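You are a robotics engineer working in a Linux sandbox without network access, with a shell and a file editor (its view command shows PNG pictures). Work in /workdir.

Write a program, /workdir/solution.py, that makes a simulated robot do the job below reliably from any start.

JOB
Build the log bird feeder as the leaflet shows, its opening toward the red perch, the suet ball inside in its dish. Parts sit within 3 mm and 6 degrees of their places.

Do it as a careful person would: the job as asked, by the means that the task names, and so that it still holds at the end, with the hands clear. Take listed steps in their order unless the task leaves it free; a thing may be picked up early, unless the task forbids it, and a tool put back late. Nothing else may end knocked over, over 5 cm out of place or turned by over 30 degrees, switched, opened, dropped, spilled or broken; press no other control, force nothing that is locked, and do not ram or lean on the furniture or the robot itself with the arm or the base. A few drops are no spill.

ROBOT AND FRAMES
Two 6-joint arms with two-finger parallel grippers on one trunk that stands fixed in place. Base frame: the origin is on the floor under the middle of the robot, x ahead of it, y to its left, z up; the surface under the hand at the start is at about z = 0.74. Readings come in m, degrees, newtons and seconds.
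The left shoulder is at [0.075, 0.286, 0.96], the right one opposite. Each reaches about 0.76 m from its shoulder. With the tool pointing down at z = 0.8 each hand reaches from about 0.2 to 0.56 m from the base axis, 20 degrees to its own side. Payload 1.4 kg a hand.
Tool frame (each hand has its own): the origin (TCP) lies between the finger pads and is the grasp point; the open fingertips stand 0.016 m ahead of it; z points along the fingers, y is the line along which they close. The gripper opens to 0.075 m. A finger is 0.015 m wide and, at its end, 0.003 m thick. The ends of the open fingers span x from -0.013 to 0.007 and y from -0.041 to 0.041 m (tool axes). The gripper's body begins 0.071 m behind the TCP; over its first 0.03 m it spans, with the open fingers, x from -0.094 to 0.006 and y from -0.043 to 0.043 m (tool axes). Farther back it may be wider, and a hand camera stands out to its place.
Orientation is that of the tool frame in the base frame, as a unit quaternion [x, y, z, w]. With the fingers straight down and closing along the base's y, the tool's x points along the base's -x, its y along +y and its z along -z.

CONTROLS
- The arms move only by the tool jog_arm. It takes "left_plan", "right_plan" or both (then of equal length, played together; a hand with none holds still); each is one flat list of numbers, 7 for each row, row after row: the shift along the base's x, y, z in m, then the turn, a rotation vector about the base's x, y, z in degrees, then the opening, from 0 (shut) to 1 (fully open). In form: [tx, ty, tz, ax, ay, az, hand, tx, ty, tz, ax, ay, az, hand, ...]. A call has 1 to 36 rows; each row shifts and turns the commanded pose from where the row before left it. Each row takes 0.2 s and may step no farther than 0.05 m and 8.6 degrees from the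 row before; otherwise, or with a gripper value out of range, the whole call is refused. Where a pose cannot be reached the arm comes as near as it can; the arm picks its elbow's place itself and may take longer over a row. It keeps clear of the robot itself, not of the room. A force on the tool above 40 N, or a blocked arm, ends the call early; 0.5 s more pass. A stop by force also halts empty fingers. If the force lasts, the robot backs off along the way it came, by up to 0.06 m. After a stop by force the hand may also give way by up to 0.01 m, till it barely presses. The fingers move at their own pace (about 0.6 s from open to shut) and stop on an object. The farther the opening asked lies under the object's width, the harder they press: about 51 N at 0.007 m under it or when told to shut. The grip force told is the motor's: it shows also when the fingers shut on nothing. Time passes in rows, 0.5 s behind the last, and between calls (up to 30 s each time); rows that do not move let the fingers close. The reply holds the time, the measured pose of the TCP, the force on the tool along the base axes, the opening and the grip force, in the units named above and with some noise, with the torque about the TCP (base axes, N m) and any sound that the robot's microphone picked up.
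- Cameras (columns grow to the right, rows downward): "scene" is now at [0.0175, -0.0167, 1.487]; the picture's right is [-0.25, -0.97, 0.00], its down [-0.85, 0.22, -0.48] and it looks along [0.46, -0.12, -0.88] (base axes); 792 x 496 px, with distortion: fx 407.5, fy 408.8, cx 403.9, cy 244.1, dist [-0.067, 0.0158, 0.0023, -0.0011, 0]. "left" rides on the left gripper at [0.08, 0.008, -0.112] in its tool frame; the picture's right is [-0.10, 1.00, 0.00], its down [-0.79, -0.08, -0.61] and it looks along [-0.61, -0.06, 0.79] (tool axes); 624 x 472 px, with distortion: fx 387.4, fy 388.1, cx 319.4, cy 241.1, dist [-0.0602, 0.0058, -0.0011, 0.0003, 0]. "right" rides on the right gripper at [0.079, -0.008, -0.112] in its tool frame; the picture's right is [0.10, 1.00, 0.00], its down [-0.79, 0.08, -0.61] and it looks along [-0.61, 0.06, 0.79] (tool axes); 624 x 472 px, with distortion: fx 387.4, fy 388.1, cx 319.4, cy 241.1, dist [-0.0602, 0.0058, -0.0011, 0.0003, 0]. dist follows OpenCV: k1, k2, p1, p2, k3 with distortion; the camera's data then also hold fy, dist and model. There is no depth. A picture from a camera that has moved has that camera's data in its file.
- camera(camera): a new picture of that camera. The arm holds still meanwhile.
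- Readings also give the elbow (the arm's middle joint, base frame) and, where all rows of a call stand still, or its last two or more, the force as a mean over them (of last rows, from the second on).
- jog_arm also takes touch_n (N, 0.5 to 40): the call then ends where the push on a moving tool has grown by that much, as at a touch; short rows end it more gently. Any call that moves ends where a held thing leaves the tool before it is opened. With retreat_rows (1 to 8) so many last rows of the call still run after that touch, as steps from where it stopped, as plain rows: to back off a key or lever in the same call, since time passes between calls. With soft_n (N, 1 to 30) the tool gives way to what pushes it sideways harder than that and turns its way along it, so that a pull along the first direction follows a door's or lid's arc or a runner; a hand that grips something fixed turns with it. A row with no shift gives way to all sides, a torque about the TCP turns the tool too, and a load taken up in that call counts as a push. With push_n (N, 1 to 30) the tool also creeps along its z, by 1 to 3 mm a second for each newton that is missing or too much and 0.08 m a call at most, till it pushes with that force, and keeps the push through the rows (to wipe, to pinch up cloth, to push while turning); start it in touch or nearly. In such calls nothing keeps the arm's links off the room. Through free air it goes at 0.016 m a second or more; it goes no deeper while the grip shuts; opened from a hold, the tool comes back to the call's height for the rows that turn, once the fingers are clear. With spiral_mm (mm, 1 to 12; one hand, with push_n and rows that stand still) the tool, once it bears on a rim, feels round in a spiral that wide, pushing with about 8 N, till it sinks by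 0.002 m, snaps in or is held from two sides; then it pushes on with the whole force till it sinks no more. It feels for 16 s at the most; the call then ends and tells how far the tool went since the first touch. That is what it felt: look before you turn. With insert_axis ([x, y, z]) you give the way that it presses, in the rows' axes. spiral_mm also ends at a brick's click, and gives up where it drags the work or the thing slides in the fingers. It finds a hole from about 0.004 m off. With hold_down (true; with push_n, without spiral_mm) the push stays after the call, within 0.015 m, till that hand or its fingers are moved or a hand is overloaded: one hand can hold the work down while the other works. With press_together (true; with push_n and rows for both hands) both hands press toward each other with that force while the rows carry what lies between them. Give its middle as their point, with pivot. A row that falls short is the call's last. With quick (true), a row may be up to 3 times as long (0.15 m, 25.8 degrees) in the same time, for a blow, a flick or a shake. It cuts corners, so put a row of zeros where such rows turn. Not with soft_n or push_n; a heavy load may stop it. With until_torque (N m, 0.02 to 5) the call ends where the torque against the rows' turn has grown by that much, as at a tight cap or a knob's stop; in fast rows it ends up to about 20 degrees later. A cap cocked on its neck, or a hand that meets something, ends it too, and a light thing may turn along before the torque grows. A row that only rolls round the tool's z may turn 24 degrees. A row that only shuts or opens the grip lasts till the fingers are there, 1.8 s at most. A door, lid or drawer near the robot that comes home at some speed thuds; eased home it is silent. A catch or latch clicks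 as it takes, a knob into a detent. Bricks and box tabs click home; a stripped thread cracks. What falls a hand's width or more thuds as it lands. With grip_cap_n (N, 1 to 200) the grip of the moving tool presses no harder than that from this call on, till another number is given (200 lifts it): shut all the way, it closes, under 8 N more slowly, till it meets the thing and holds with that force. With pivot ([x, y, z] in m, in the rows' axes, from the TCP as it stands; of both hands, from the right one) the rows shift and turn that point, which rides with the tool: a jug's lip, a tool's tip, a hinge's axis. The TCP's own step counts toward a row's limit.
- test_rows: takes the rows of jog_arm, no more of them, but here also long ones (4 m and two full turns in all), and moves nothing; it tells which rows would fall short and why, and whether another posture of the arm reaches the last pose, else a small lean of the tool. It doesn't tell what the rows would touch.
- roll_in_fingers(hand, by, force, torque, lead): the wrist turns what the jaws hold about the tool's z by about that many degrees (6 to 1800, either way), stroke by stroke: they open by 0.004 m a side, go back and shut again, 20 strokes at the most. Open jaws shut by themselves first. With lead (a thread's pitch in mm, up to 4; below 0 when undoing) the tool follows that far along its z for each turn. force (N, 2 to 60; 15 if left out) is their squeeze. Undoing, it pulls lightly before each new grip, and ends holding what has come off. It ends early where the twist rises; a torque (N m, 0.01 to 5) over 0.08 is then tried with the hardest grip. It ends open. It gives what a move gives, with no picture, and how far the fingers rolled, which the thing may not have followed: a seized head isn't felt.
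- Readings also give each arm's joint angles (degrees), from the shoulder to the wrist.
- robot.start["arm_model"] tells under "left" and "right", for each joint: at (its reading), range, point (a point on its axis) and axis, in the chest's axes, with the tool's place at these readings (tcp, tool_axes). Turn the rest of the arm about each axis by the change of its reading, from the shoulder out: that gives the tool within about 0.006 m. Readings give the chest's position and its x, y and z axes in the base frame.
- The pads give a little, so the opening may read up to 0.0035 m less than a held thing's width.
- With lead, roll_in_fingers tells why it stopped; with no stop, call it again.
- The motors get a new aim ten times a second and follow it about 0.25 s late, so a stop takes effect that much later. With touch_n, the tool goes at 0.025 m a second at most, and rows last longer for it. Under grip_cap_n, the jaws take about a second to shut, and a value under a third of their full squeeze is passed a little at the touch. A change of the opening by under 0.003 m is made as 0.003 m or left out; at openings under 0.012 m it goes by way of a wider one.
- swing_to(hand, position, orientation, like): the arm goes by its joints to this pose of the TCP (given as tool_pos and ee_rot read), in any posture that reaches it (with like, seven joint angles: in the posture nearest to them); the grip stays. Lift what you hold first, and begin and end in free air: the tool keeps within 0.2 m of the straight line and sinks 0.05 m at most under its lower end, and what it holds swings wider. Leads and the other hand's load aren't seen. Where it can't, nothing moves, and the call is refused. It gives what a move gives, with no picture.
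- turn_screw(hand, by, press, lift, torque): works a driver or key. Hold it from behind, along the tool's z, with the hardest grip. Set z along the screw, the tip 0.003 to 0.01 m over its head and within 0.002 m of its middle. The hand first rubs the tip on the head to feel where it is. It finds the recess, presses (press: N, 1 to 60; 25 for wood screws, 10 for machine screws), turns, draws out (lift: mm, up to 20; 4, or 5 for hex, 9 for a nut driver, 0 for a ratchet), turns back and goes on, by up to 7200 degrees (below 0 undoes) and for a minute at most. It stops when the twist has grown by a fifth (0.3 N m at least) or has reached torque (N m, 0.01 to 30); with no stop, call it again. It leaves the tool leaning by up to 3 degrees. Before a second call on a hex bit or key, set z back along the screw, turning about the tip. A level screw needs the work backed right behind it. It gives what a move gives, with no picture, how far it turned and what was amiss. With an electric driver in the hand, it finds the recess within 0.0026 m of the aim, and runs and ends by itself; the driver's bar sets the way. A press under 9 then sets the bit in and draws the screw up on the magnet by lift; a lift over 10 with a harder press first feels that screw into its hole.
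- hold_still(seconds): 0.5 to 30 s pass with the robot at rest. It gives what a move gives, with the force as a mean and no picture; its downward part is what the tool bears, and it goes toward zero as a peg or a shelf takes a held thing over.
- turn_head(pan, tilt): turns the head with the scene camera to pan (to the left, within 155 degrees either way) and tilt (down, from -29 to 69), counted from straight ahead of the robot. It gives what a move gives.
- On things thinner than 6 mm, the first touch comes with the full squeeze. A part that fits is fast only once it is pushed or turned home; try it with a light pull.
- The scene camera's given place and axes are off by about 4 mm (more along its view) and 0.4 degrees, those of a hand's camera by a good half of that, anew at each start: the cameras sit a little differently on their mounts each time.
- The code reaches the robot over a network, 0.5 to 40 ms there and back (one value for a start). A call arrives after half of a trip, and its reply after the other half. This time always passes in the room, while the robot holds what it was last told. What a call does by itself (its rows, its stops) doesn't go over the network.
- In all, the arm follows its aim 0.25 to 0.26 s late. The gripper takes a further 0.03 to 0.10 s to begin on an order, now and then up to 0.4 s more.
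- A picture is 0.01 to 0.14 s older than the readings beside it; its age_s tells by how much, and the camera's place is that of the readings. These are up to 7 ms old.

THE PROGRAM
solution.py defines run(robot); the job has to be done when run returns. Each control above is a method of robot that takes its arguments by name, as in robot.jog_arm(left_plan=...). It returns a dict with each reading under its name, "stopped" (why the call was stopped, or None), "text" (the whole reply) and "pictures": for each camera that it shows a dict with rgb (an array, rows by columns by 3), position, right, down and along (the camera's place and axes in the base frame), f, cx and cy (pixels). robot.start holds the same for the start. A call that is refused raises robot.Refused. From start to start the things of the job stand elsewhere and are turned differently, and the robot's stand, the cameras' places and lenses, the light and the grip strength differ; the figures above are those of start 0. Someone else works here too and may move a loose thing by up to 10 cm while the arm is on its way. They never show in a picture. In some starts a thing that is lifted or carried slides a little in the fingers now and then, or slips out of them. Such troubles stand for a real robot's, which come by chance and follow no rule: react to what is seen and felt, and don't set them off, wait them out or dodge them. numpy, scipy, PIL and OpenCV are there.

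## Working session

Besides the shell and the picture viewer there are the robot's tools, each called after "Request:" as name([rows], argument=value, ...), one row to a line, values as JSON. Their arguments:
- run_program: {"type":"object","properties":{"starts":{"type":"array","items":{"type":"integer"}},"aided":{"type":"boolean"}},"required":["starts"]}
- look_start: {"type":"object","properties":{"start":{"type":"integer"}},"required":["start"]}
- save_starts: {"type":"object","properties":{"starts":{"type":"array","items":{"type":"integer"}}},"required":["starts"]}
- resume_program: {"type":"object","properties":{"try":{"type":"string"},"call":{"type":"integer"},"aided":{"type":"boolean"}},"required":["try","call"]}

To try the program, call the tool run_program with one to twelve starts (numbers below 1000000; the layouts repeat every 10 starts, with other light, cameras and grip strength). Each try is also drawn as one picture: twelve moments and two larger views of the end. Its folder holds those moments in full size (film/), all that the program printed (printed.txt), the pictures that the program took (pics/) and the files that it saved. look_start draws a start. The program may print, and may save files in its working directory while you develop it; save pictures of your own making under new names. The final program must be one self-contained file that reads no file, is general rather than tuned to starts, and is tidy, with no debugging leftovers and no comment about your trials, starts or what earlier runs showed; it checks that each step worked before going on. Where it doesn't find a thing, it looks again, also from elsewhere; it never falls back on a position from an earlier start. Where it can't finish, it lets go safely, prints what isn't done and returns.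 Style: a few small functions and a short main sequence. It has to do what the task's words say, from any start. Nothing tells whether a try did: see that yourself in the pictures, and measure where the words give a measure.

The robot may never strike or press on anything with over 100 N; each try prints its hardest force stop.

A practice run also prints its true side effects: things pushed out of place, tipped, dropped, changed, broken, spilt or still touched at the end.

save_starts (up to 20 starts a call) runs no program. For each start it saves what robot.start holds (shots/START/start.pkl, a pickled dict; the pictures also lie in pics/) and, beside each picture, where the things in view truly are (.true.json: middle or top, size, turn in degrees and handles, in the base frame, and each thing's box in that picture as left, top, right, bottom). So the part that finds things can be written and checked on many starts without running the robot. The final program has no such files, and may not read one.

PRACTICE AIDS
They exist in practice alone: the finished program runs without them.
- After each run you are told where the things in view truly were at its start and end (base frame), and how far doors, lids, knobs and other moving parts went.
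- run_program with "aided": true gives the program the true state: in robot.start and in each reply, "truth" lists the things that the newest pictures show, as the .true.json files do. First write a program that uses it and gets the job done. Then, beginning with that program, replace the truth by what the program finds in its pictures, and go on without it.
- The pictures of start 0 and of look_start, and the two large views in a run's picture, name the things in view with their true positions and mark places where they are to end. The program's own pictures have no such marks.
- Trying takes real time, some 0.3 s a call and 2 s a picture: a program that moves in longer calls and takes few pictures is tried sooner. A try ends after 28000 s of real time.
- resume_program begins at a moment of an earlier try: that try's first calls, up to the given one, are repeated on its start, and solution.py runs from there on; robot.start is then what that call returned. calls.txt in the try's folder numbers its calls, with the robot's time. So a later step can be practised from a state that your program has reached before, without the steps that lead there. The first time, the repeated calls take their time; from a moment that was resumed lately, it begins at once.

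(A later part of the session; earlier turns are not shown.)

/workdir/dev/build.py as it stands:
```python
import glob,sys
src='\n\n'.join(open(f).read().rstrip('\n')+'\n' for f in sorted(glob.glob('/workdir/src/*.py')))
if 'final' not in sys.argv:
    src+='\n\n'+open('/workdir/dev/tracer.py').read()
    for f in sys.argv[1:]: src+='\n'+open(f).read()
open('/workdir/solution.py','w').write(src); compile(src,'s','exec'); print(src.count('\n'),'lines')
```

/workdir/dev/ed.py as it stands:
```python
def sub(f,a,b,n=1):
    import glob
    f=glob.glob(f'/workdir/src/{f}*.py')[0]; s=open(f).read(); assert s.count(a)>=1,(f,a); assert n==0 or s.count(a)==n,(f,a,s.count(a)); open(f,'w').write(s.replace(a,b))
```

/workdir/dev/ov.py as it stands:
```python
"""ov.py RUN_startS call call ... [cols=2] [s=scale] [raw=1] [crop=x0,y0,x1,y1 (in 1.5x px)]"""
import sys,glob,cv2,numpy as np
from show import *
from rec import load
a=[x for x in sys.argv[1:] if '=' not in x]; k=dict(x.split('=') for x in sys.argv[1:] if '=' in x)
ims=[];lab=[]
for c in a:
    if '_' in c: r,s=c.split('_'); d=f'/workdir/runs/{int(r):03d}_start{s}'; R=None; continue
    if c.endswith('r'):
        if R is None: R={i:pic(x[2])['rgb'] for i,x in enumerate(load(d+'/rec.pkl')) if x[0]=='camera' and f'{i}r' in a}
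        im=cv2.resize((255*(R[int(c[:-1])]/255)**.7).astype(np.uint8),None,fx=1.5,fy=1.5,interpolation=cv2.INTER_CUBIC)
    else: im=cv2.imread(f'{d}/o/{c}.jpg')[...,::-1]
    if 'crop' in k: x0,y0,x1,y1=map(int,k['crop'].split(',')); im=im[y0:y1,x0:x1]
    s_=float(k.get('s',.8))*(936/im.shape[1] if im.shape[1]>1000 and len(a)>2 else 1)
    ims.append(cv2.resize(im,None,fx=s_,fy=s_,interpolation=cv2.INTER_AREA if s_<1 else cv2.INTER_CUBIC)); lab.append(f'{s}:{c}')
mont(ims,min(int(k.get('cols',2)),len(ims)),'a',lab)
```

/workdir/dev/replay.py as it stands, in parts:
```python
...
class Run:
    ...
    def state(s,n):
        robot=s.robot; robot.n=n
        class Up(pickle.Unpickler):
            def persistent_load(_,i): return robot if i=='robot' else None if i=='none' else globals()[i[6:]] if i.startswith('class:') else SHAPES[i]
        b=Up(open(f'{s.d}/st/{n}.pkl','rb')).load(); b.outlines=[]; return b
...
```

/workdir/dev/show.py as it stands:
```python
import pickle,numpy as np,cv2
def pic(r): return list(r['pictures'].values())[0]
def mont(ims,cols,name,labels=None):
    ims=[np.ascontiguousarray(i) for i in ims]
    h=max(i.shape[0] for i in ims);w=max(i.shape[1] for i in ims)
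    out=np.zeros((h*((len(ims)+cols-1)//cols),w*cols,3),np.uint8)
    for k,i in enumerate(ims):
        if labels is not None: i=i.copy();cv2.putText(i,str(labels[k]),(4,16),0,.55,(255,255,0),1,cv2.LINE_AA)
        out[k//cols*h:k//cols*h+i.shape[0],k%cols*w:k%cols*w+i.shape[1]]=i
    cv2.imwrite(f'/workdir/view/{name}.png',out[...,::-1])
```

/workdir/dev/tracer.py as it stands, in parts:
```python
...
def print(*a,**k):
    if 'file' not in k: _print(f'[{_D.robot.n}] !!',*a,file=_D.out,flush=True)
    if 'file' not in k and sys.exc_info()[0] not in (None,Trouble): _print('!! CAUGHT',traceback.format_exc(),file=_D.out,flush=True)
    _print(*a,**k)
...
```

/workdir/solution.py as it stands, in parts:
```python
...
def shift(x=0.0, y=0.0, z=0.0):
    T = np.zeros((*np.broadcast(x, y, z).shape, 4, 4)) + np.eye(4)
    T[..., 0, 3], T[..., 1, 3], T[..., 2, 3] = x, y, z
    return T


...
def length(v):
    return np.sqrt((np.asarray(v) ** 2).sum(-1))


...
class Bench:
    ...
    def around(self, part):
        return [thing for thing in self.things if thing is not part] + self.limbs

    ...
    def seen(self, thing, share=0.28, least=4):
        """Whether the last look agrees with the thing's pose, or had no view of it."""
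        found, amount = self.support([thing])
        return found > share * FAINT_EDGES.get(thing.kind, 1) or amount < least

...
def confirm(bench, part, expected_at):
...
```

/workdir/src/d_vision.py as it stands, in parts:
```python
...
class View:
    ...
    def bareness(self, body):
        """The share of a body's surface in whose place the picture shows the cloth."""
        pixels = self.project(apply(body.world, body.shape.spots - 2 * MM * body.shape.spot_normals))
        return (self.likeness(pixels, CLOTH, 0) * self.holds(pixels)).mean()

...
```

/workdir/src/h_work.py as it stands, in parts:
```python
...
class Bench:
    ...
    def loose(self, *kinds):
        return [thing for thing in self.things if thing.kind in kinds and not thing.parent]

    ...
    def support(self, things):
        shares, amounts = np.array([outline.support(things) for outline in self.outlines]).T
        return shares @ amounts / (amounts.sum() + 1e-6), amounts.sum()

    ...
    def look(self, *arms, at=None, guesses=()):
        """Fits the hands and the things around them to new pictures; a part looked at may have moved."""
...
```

```bash
cd /workdir/dev; export OMP_NUM_THREADS=1; mkdir -p ../bak/src038; cp ../src/*.py ../bak/src038/; for s in 10000 10019; do echo == $s; grep -B5 -A3 '!!' ../runs/038_start$s/out.txt | grep -v seats | sed 's/ d([^)]*)//g; s/ look//; s/ [0-9]*s\]/]/; s/np.float64//g' | cut -c1-150; done
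```

```text
== 10000
[647] survey True 19 gone [] new []
[647] === STEP 16 turret
[647] PICK turret right (719 -526 780) tilt63 lean0 c1.7 at(-0 -1 36) w28 o51 mis0 q(-11 83 31 8 -41 -21)
[649]   r sup.29 part.29/123 err(-32.1 0.7 -38.3 -0.5 0.5 -1.7) F(-4 1 1) 0.8
[649] !! Trouble: the turret is not where it was
[653] survey True 19 gone [] new [('turret', '(722 -531 740)', (1.0))]
[655]   r sup.29 part.00/0 err(-44.4 -8.0 -119.4 -10.3 15.7 -6.9) F(-7 2 0) 0.2
[657]   r sup.00 part.00/0 err(-74.0 -85.0 -89.3 -51.6 18.2 -39.9) F(8 -4 0) 0.3
[658]   LOCATE turret ('(721 -534 777)', 'up', '(0.0 0.0 1.0)', 'propped') 3s
[658] === STEP 16 turret
[658] PICK turret right (715 -524 777) tilt61 lean-0 c3.4 at(-0 -5 29) w28 o52 mis0 q(-12 84 28 12 -40 -22)
[660]   r sup.51 part.51/135 err(-21.6 -5.5 -30.1 0.5 0.6 -1.7) F(-2 -0 -1) 0.3
[660] !! Trouble: the turret is not where it was
[664] survey True 19 gone [] new [('turret', '(722 -531 740)', (1.0))]
[666]   r sup.29 part.00/0 err(-47.8 -3.3 -123.2 -9.7 13.1 -7.3) F(-10 2 0) 0.2
[668]   r sup.00 part.00/0 err(-65.8 -70.8 -80.9 -52.7 13.3 -37.6) F(6 -3 -1) 0.3
[669]   LOCATE turret ('(718 -532 776)', 'up', '(-0.0 0.0 1.0)', 'propped') 3s
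[669] === STEP 16 turret
[669] PICK turret right (713 -522 776) tilt61 lean1 c3.3 at(-0 -5 29) w28 o51 mis0 q(-12 82 34 9 -40 -23)
[671]   r sup.57 part.57/123 err(-38.8 -0.8 -39.4 -0.7 -1.4 0.6) F(-1 0 2) 0.1
[671] !! Trouble: the turret is not where it was
[675] survey True 19 gone [] new [('turret', '(722 -531 740)', (1.0))]
[677]   r sup.29 part.00/0 err(-42.5 -2.3 -118.7 -9.3 12.2 -7.3) F(-7 2 0) 0.2
== 10019
[263] survey True 19 gone [] new []
[263] === STEP 6 stub
[263] PICK stub right (650 -271 765) tilt39 lean-0 c0.8 at(20 -0 19) w18 o42 mis0 q(-4 66 53 35 32 54)
[265]   r sup.21 part.01/74 err(-27.5 4.9 -38.5 -2.2 0.2 -1.7) F(-0 1 2) 1.2
[265] !! Trouble: the stub is not where it was
[269] survey True 19 gone [] new [('stub', '(687 -318 740)', (1.0))]
[271]   r sup.64 part.00/0 err(-58.2 8.2 -103.2 47.2 7.9 70.0) F(-7 -0 -1) 0.1
--
[276]   r sup.60 part.62/78 err(-7.5 -0.9 -46.5 -0.6 0.4 -1.1) F(-1 1 2) 0.4
[278]   r sup.61 part.59/81 err(-10.1 -7.2 -41.0 -0.0 -0.1 0.2) F(-5 -0 2) 0.1
[280]   r sup.62 part.61/81 err(-9.9 -6.5 -41.1 -0.2 0.0 0.1) F(-3 0 1) 0.1
[282]   r sup.62 part.59/80 err(-7.9 -8.4 -41.4 0.3 0.5 0.0) F(-5 -0 1) 0.1
[284]   r sup.61 part.64/81 err(-11.7 -6.1 -43.2 -0.2 -0.1 0.1) F(-2 0 2) 0.1
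[284] !! Trouble: the right hand does not come to its place
[288] survey True 19 gone [] new []
[288] === STEP 6 stub
--
[290]   r sup.26 part.56/56 err(-43.0 14.7 -18.9 -0.4 -0.2 0.7) F(6 -1 -2) 0.8
[292]   r sup.31 part.61/53 err(-34.1 8.4 -27.7 0.5 -0.2 -0.5) F(-6 1 1) 0.9
[294]   r sup.31 part.58/54 err(-34.7 11.4 -26.5 0.1 -0.0 -0.4) F(-3 0 1) 0.9
[296]   r sup.30 part.53/54 err(-33.7 10.8 -26.1 0.2 0.2 0.2) F(-4 1 1) 1.0
[298]   r sup.31 part.56/54 err(-34.2 11.4 -25.6 0.1 -0.3 -0.2) F(-0 0 1) 0.9
[298] !! Trouble: the right hand does not come to its place
[302] survey True 19 gone [] new []
[302] === STEP 6 stub
```

```bash
cd /workdir/dev; grep -B12 -A12 'does not sit' ../runs/038_start10001/out.txt | grep -v seats | sed 's/ d([^)]*)//g; s/ look//; s/ [0-9]*s\]/]/; s/np.float64//g' | cut -c1-170
```

```text
[183] SEAT cross right (511 -263 796) tilt6 lean0 q(4 51 73 50 0 -4)
[187]   rl sup.53/.62 part.35/110,.55/69 pinch(-1.4 -0.0 -5.6 0.2 0.1 0.1) err(-0.1 -0.8 48.5 0.5 1.0 0.2) F(-1 0 2) 2.1
[190]   rl sup.52/.60 part.41/114,.46/65 pinch(-1.4 -0.0 -5.4 0.3 -0.1 0.1) err(0.8 -0.7 15.6 0.7 0.1 -0.3) F(0 0 2) 2.0
[193]   rl sup.51/.62 part.41/115,.44/53 pinch(-1.4 -0.0 -5.2 0.3 -0.2 0.1) err(0.8 -1.2 1.4 -0.1 0.2 -0.2) F(-1 -0 4) 2.2
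[193]   OPEN cross +30
[195]   CHECK
[197]   REFIT cross (0.5 -3.3 1.1 -9.8 -0.0 0.6)
[197]   rl sup.53/.61 part.53/116,.42/64 err(0.8 -2.7 1.6 -10.5 0.1 -0.1) F(1 -0 -2) 2.7
[200]   REFIT cross (0.3 -3.1 0.7 -9.0 0.0 -0.1)
[200]   rl sup.51/.64 part.45/95,.63/67 err(0.7 -2.4 1.4 -10.0 0.1 -0.1) F(5 0 -0) 3.2
[203]   REFIT cross (0.7 -4.3 1.2 -9.5 -0.0 -0.1)
[203]   rl sup.54/.63 part.63/85,.59/67 err(0.6 -2.7 1.4 -11.1 0.2 -0.0) F(4 -0 0) 2.8
[203] !! Trouble: the cross does not sit right
[210] survey False 18 gone [] new []
[212] survey False 18 gone [] new []
[214] survey False 18 gone [] new []
[217]   r sup.59 part.00/0 err(-260.3 -447.0 741.5 -8.8 -8.5 89.4) F(-6 -1 -2) 0.4
[219]   r sup.53 part.00/0 err(-260.3 -447.0 741.5 -8.8 -8.5 89.4) F(7 0 1) 0.4
[220]   LOCATE cross ('(509 -262 790)', 'up', '(-0.0 0.2 -1.0)', 'propped') 4s
[220] === STEP 3 cross
[220] PICK cross right (510 -264 804) tilt10 lean10 c1.0 at(1 0 10) w18 o44 mis0 q(-0 61 54 68 11 0)
[222]   r sup.55 part.69/105 err(3.0 7.1 -45.2 0.5 0.5 -0.1) F(6 0 0) 0.5
```

```bash
cd /workdir/dev; export OMP_NUM_THREADS=1; awk -F'[][ ]' '$2>=647 && $2<=700' ../runs/038_start10000/out.txt | grep -v "seats\|survey\|STEP" | sed 's/ [0-9]*s\]/]/' | cut -c1-170; awk -F'[][ ]' '$2>=269 && $2<=318' ../runs/038_start10019/out.txt | grep -v "seats\|survey\|STEP" | sed 's/ [0-9]*s\]/]/' | cut -c1-170; python ov.py 38_10000 649 655 660 671
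```

```text
[647] PICK turret right (719 -526 780) tilt63 lean0 c1.7 at(-0 -1 36) w28 o51 mis0 q(-11 83 31 8 -41 -21)
[649]   look r sup.29 d(1.6 -0.1 -3.4 0.1 0.3 -0.2) part.29/123 err(-32.1 0.7 -38.3 -0.5 0.5 -1.7) F(-4 1 1) 0.8
[649] !! Trouble: the turret is not where it was
[655]   look r sup.29 d(-0.9 1.5 1.6 -0.2 -0.3 0.3) part.00/0 err(-44.4 -8.0 -119.4 -10.3 15.7 -6.9) F(-7 2 0) 0.2
[657]   look r sup.00 d(-1.0 -0.7 1.1 -0.1 -0.3 -0.1) part.00/0 err(-74.0 -85.0 -89.3 -51.6 18.2 -39.9) F(8 -4 0) 0.3
[658]   LOCATE turret ('(721 -534 777)', 'up', '(0.0 0.0 1.0)', 'propped') 3s
[658] PICK turret right (715 -524 777) tilt61 lean-0 c3.4 at(-0 -5 29) w28 o52 mis0 q(-12 84 28 12 -40 -22)
[660]   look r sup.51 d(2.8 -1.1 -2.3 0.1 0.4 -0.1) part.51/135 err(-21.6 -5.5 -30.1 0.5 0.6 -1.7) F(-2 -0 -1) 0.3
[660] !! Trouble: the turret is not where it was
[666]   look r sup.29 d(-1.9 1.5 1.3 -0.2 -0.3 0.1) part.00/0 err(-47.8 -3.3 -123.2 -9.7 13.1 -7.3) F(-10 2 0) 0.2
[668]   look r sup.00 d(-1.3 -0.5 0.9 0.0 -0.2 -0.0) part.00/0 err(-65.8 -70.8 -80.9 -52.7 13.3 -37.6) F(6 -3 -1) 0.3
[669]   LOCATE turret ('(718 -532 776)', 'up', '(-0.0 0.0 1.0)', 'propped') 3s
[669] PICK turret right (713 -522 776) tilt61 lean1 c3.3 at(-0 -5 29) w28 o51 mis0 q(-12 82 34 9 -40 -23)
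[671]   look r sup.57 d(1.3 -0.4 -3.1 -0.1 0.3 0.1) part.57/123 err(-38.8 -0.8 -39.4 -0.7 -1.4 0.6) F(-1 0 2) 0.1
[671] !! Trouble: the turret is not where it was
[677]   look r sup.29 d(-1.2 1.2 1.0 -0.1 -0.4 0.1) part.00/0 err(-42.5 -2.3 -118.7 -9.3 12.2 -7.3) F(-7 2 0) 0.2
[679]   look r sup.00 d(-1.0 -0.4 0.9 -0.1 -0.3 -0.0) part.00/0 err(-59.3 -69.9 -78.6 -52.3 12.0 -38.1) F(8 -6 0) 0.3
[680]   LOCATE turret ('(718 -531 776)', 'up', '(-0.0 0.0 1.0)', 'propped') 3s
[680] PICK turret right (711 -524 786) tilt61 lean2 c4.5 at(-0 -3 38) w28 o56 mis8 q(-13 73 50 -4 -31 -17)
[682]   look r sup.46 d(-0.8 -0.4 -1.6 0.1 0.1 0.1) part.46/109 err(-39.5 -3.3 -29.5 0.1 -0.9 2.5) F(-0 0 2) 0.1
[684]   look r sup.45 d(2.0 0.1 -0.6 -0.1 0.1 -0.0) part.45/117 err(-35.0 -0.1 -24.3 -0.3 0.5 -0.3) F(0 -1 2) 0.3
[686]   look r sup.24 d(-0.1 -0.1 -0.4 -0.1 -0.0 -0.1) part.24/138 err(-0.2 0.2 -2.4 -0.3 -0.0 -0.5) F(0 -0 2) 0.3
[688]   shut 27.3 23.3 F(2 -1 1)
[690]   look r sup.28 d(-0.2 -0.2 0.6 -0.1 0.0 0.1) part.28/138 pinch(1.6 -0.1 -0.4 0.2 0.7 -0.9) err(-1.6 0.1 -2.0 -0.2 -0.8 0.9) F(9 -3 -2) 0.5
[690] DOWN turret right (344 82 785) tilt62 lean1 q(39 55 80 41 62 93)
[693]   look r sup.33 d(-0.7 -0.1 1.8 0.1 -0.1 0.1) part.33/139 pinch(1.9 -0.1 -1.1 0.2 0.3 -0.9) err(-1.7 -0.0 14.0 0.8 1.0 -0.2) F(-4 -2 1) 0.6
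[694]   OPEN turret +30
[698] PICK turret right (335 83 776) tilt11 lean0 c0.4 at(-7 0 28) w28 o54 mis0 q(55 52 74 40 -3 -13)
[271]   look r sup.64 d(0.2 -3.6 0.5 0.1 -0.2 -0.1) part.00/0 err(-58.2 8.2 -103.2 47.2 7.9 70.0) F(-7 -0 -1) 0.1
[273]   look r sup.57 d(-1.3 -0.5 1.3 0.8 0.1 -0.1) part.00/0 err(-14.0 -20.5 -131.7 17.9 9.6 26.4) F(-2 1 -2) 0.2
[274]   LOCATE stub ('(687 -320 755)', 'up', '(0.0 0.0 -1.0)', 'flat') 3s
[274] PICK stub right (679 -316 770) tilt29 lean0 c3.2 at(0 -6 9) w50 o65 mis0 q(-1 75 34 39 -14 -26)
[276]   look r sup.60 d(8.9 -1.5 -4.9 -0.3 -0.0 0.2) part.62/78 err(-7.5 -0.9 -46.5 -0.6 0.4 -1.1) F(-1 1 2) 0.4
[278]   look r sup.61 d(-1.1 -0.4 -0.1 -0.1 -0.0 -0.0) part.59/81 err(-10.1 -7.2 -41.0 -0.0 -0.1 0.2) F(-5 -0 2) 0.1
[280]   look r sup.62 d(0.3 -0.3 0.3 0.0 -0.0 0.1) part.61/81 err(-9.9 -6.5 -41.1 -0.2 0.0 0.1) F(-3 0 1) 0.1
[282]   look r sup.62 d(-0.6 -0.3 0.2 -0.0 0.1 0.0) part.59/80 err(-7.9 -8.4 -41.4 0.3 0.5 0.0) F(-5 -0 1) 0.1
[284]   look r sup.61 d(-1.1 -0.2 0.1 0.0 -0.1 0.1) part.64/81 err(-11.7 -6.1 -43.2 -0.2 -0.1 0.1) F(-2 0 2) 0.1
[284] !! Trouble: the right hand does not come to its place
[288] PICK stub right (677 -339 764) tilt56 lean-1 c2.1 at(-17 0 13) w18 o41 mis0 q(-15 79 33 40 52 63)
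[290]   look r sup.26 d(-4.0 10.0 1.1 -0.8 0.2 -0.6) part.56/56 err(-43.0 14.7 -18.9 -0.4 -0.2 0.7) F(6 -1 -2) 0.8
[292]   look r sup.31 d(-1.3 0.4 -1.6 0.3 -0.1 -0.1) part.61/53 err(-34.1 8.4 -27.7 0.5 -0.2 -0.5) F(-6 1 1) 0.9
[294]   look r sup.31 d(-0.1 0.6 -0.2 0.2 -0.0 -0.1) part.58/54 err(-34.7 11.4 -26.5 0.1 -0.0 -0.4) F(-3 0 1) 0.9
[296]   look r sup.30 d(-0.2 -1.7 0.1 0.1 0.1 0.0) part.53/54 err(-33.7 10.8 -26.1 0.2 0.2 0.2) F(-4 1 1) 1.0
[298]   look r sup.31 d(0.5 1.7 0.3 -0.0 -0.1 -0.0) part.56/54 err(-34.2 11.4 -25.6 0.1 -0.3 -0.2) F(-0 0 1) 0.9
[298] !! Trouble: the right hand does not come to its place
[302] PICK stub right (683 -316 762) tilt34 lean0 c3.9 at(0 -3 16) w50 o74 mis6 q(-2 69 50 24 -13 -20)
[304]   look r sup.57 d(-0.3 -7.6 0.0 0.2 -0.5 0.4) part.56/93 err(-21.6 -7.3 -38.6 0.6 -0.0 1.0) F(0 -0 2) 0.1
[306]   look r sup.59 d(0.7 -1.0 -0.4 -0.1 0.1 -0.1) part.60/90 err(-24.5 -1.8 -37.6 0.0 0.2 -0.2) F(-7 0 1) 0.1
[308]   look r sup.42 d(-0.1 0.3 -0.0 0.0 -0.2 -0.1) part.40/95 err(0.7 0.4 -0.9 -0.1 -0.1 0.2) F(-0 0 2) 0.5
[310]   shut 49.8 53.9 F(7 0 4)
[312]   look r sup.49 d(1.3 -0.1 1.3 -0.2 0.3 0.2) part.34/94 pinch(0.2 0.6 0.3 -0.2 -0.0 0.7) err(0.5 -0.6 -1.2 0.2 -0.1 -0.7) F(0 1 -2) 0.7
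[312] SEAT stub right (457 -205 817) tilt32 lean-1 q(14 18 126 -1 -9 -14)
[316]   look rl sup.54/.62 d(-7.2 -5.0 6.1 0.3 -1.6 0.4) d(-0.3 -2.7 0.6 0.2 0.0 0.5) part.33/85,.48/18 pinch(1.9 0.5 -2.3 -0.2 1.2 0.8) err(-8.4 3.5 -42.5 0.7 -0.4 1.2) 
```

View /workdir/view/a.png

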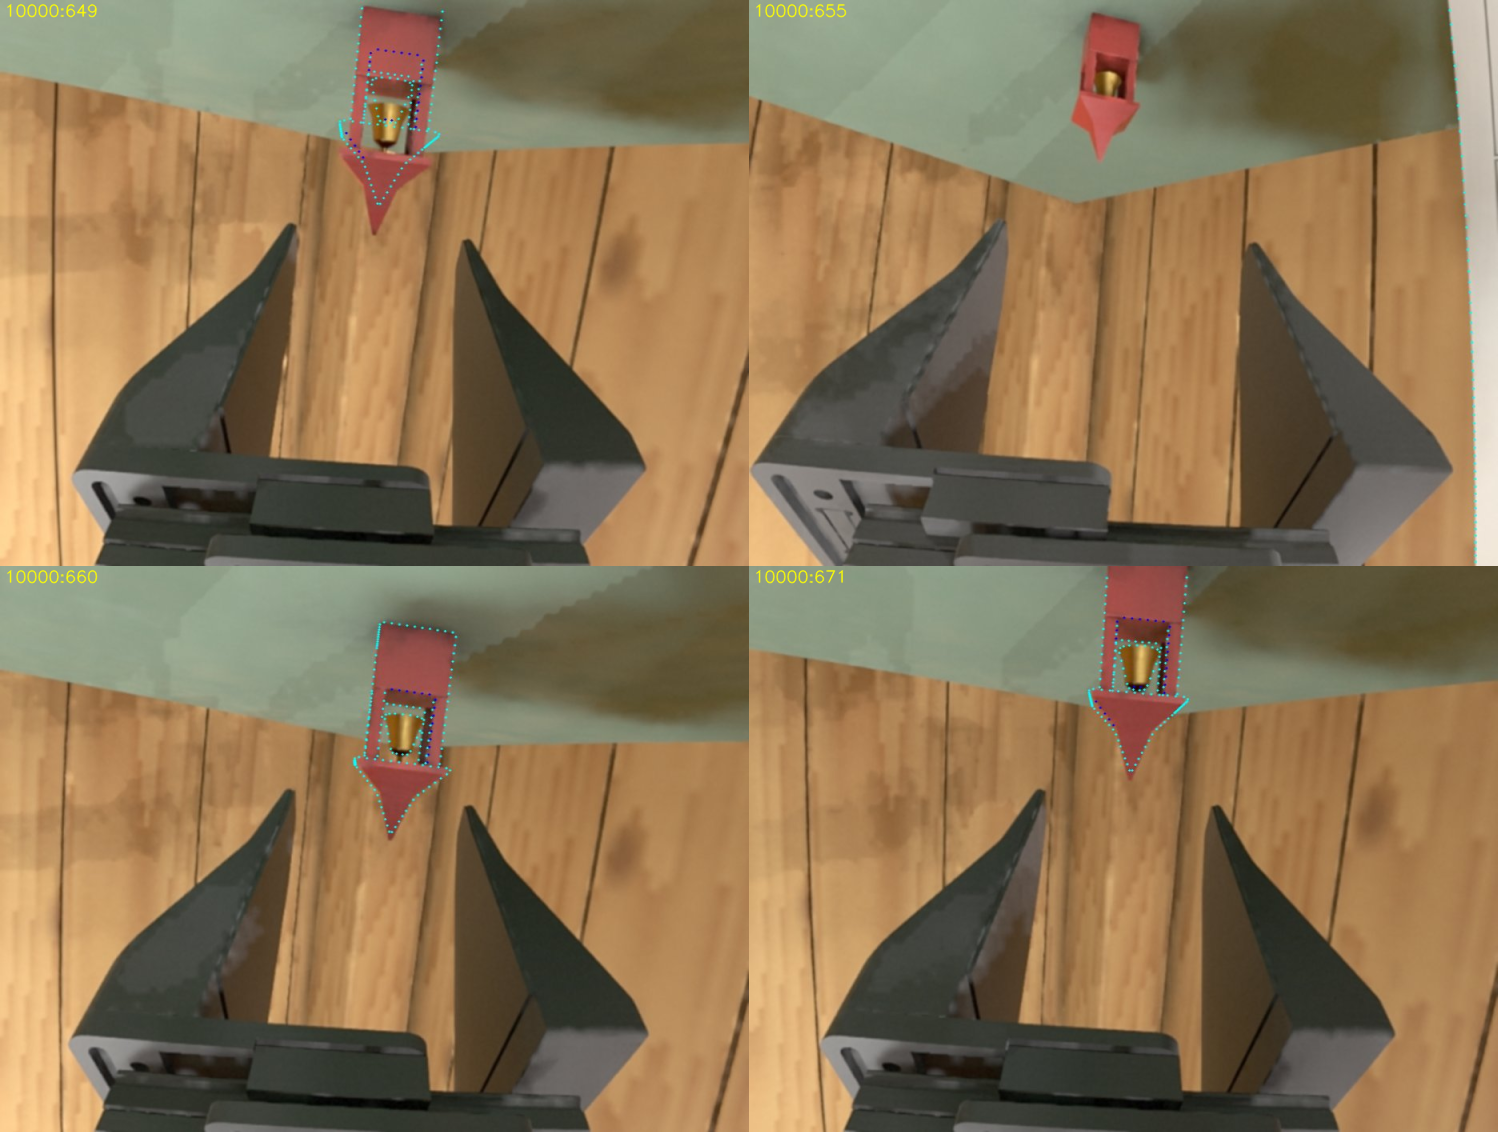

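```bash
cd /workdir/dev; export OMP_NUM_THREADS=1; cat > a_.py <<'E'
from replay import *
R=Run('38_10000')
for n in (648,659,670,681):
    b=R.state(n); arm=b.arms[1]; part=b.loose('turret')[0]; was=part.middle
    b.look(arm,at=part)
    print(n,'moved',np.round((part.middle-was)*1e3,1),'sup %.2f/%.0f'%b.support([part]),'others %.2f/%.0f'%b.support([t for t in b.things if t is not part]),'bare %.2f'%b.outlines[0].view.bareness(part),part.inspected)
E
python a_.py; grep -c "not where it was" ../runs/0{27,28,29,33,34,37,38}_*/printed.txt | grep -v ":[01]$" | sed 's/..\/runs\///; s/\/printed.txt//' | tr '\n' ' '
```

```text
648 moved [  8.8 -11.7  -0. ] sup 0.29/123 others 0.00/0 bare 0.11 False
659 moved [ 9.4 -8.9  3.8] sup 0.51/135 others 0.00/0 bare 0.00 True
670 moved [ 8.3 -9.5 -0.1] sup 0.57/123 others 0.00/0 bare 0.00 True
681 moved [ 5.2 -1.5 -4.4] sup 0.46/109 others 0.00/0 bare 0.00 True
027_start2000:3 028_start5000:5 028_start5003:4 033_start7000:2 037_start9000:2 038_start10000:3 
```

```bash
cd /workdir/dev; export OMP_NUM_THREADS=1; cat > b_.py <<'E'
from ed import sub
sub('h','''def confirm(bench, part, expected_at):
''','''def confirm(bench, part, expected_at):
    """Checks that a part still lies as planned; with nothing else in view, the hand's error also shows as its shift."""
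''')
sub('h','''    if bare or not bench.seen(part, 0.12 if part.inspected else 0.28) or length(part.middle - expected_at) > 0.012:
''','''    shifted = length(part.middle - expected_at) > (0.012 if bench.support(bench.around(part))[1] > 10 else 0.025)
    if bare or shifted or not bench.seen(part, 0.12 if part.inspected else 0.28):
''')
E
python b_.py; cat > a_.py <<'E'
from replay import *
R=Run('38_10000')
for n in (648,659,670):
    b=R.state(n); arm=b.arms[1]; part=b.loose('turret')[0]; was=part.middle
    b.look(arm,at=part); confirm(b,part,was); print(n,'ok')
E
python a_.py; python build.py final; cp ../solution.py ../bak/final039.py; mkdir -p ../bak/src039; cp ../src/*.py ../bak/src039; grep -n "open(\|pickle\|truth\|import os\|/workdir" ../solution.py; grep -n "print(" ../solution.py
```

```text
648 ok
659 ok
670 ok
2099 lines
2055:        print(f"Trouble: {trouble}")
2088:        print("Not done:", ", ".join(step.kind for step in STEPS if step.number not in bench.seated))
2090:        print("Not done: the house leans, so its top may sit over 3 mm from its place")
```

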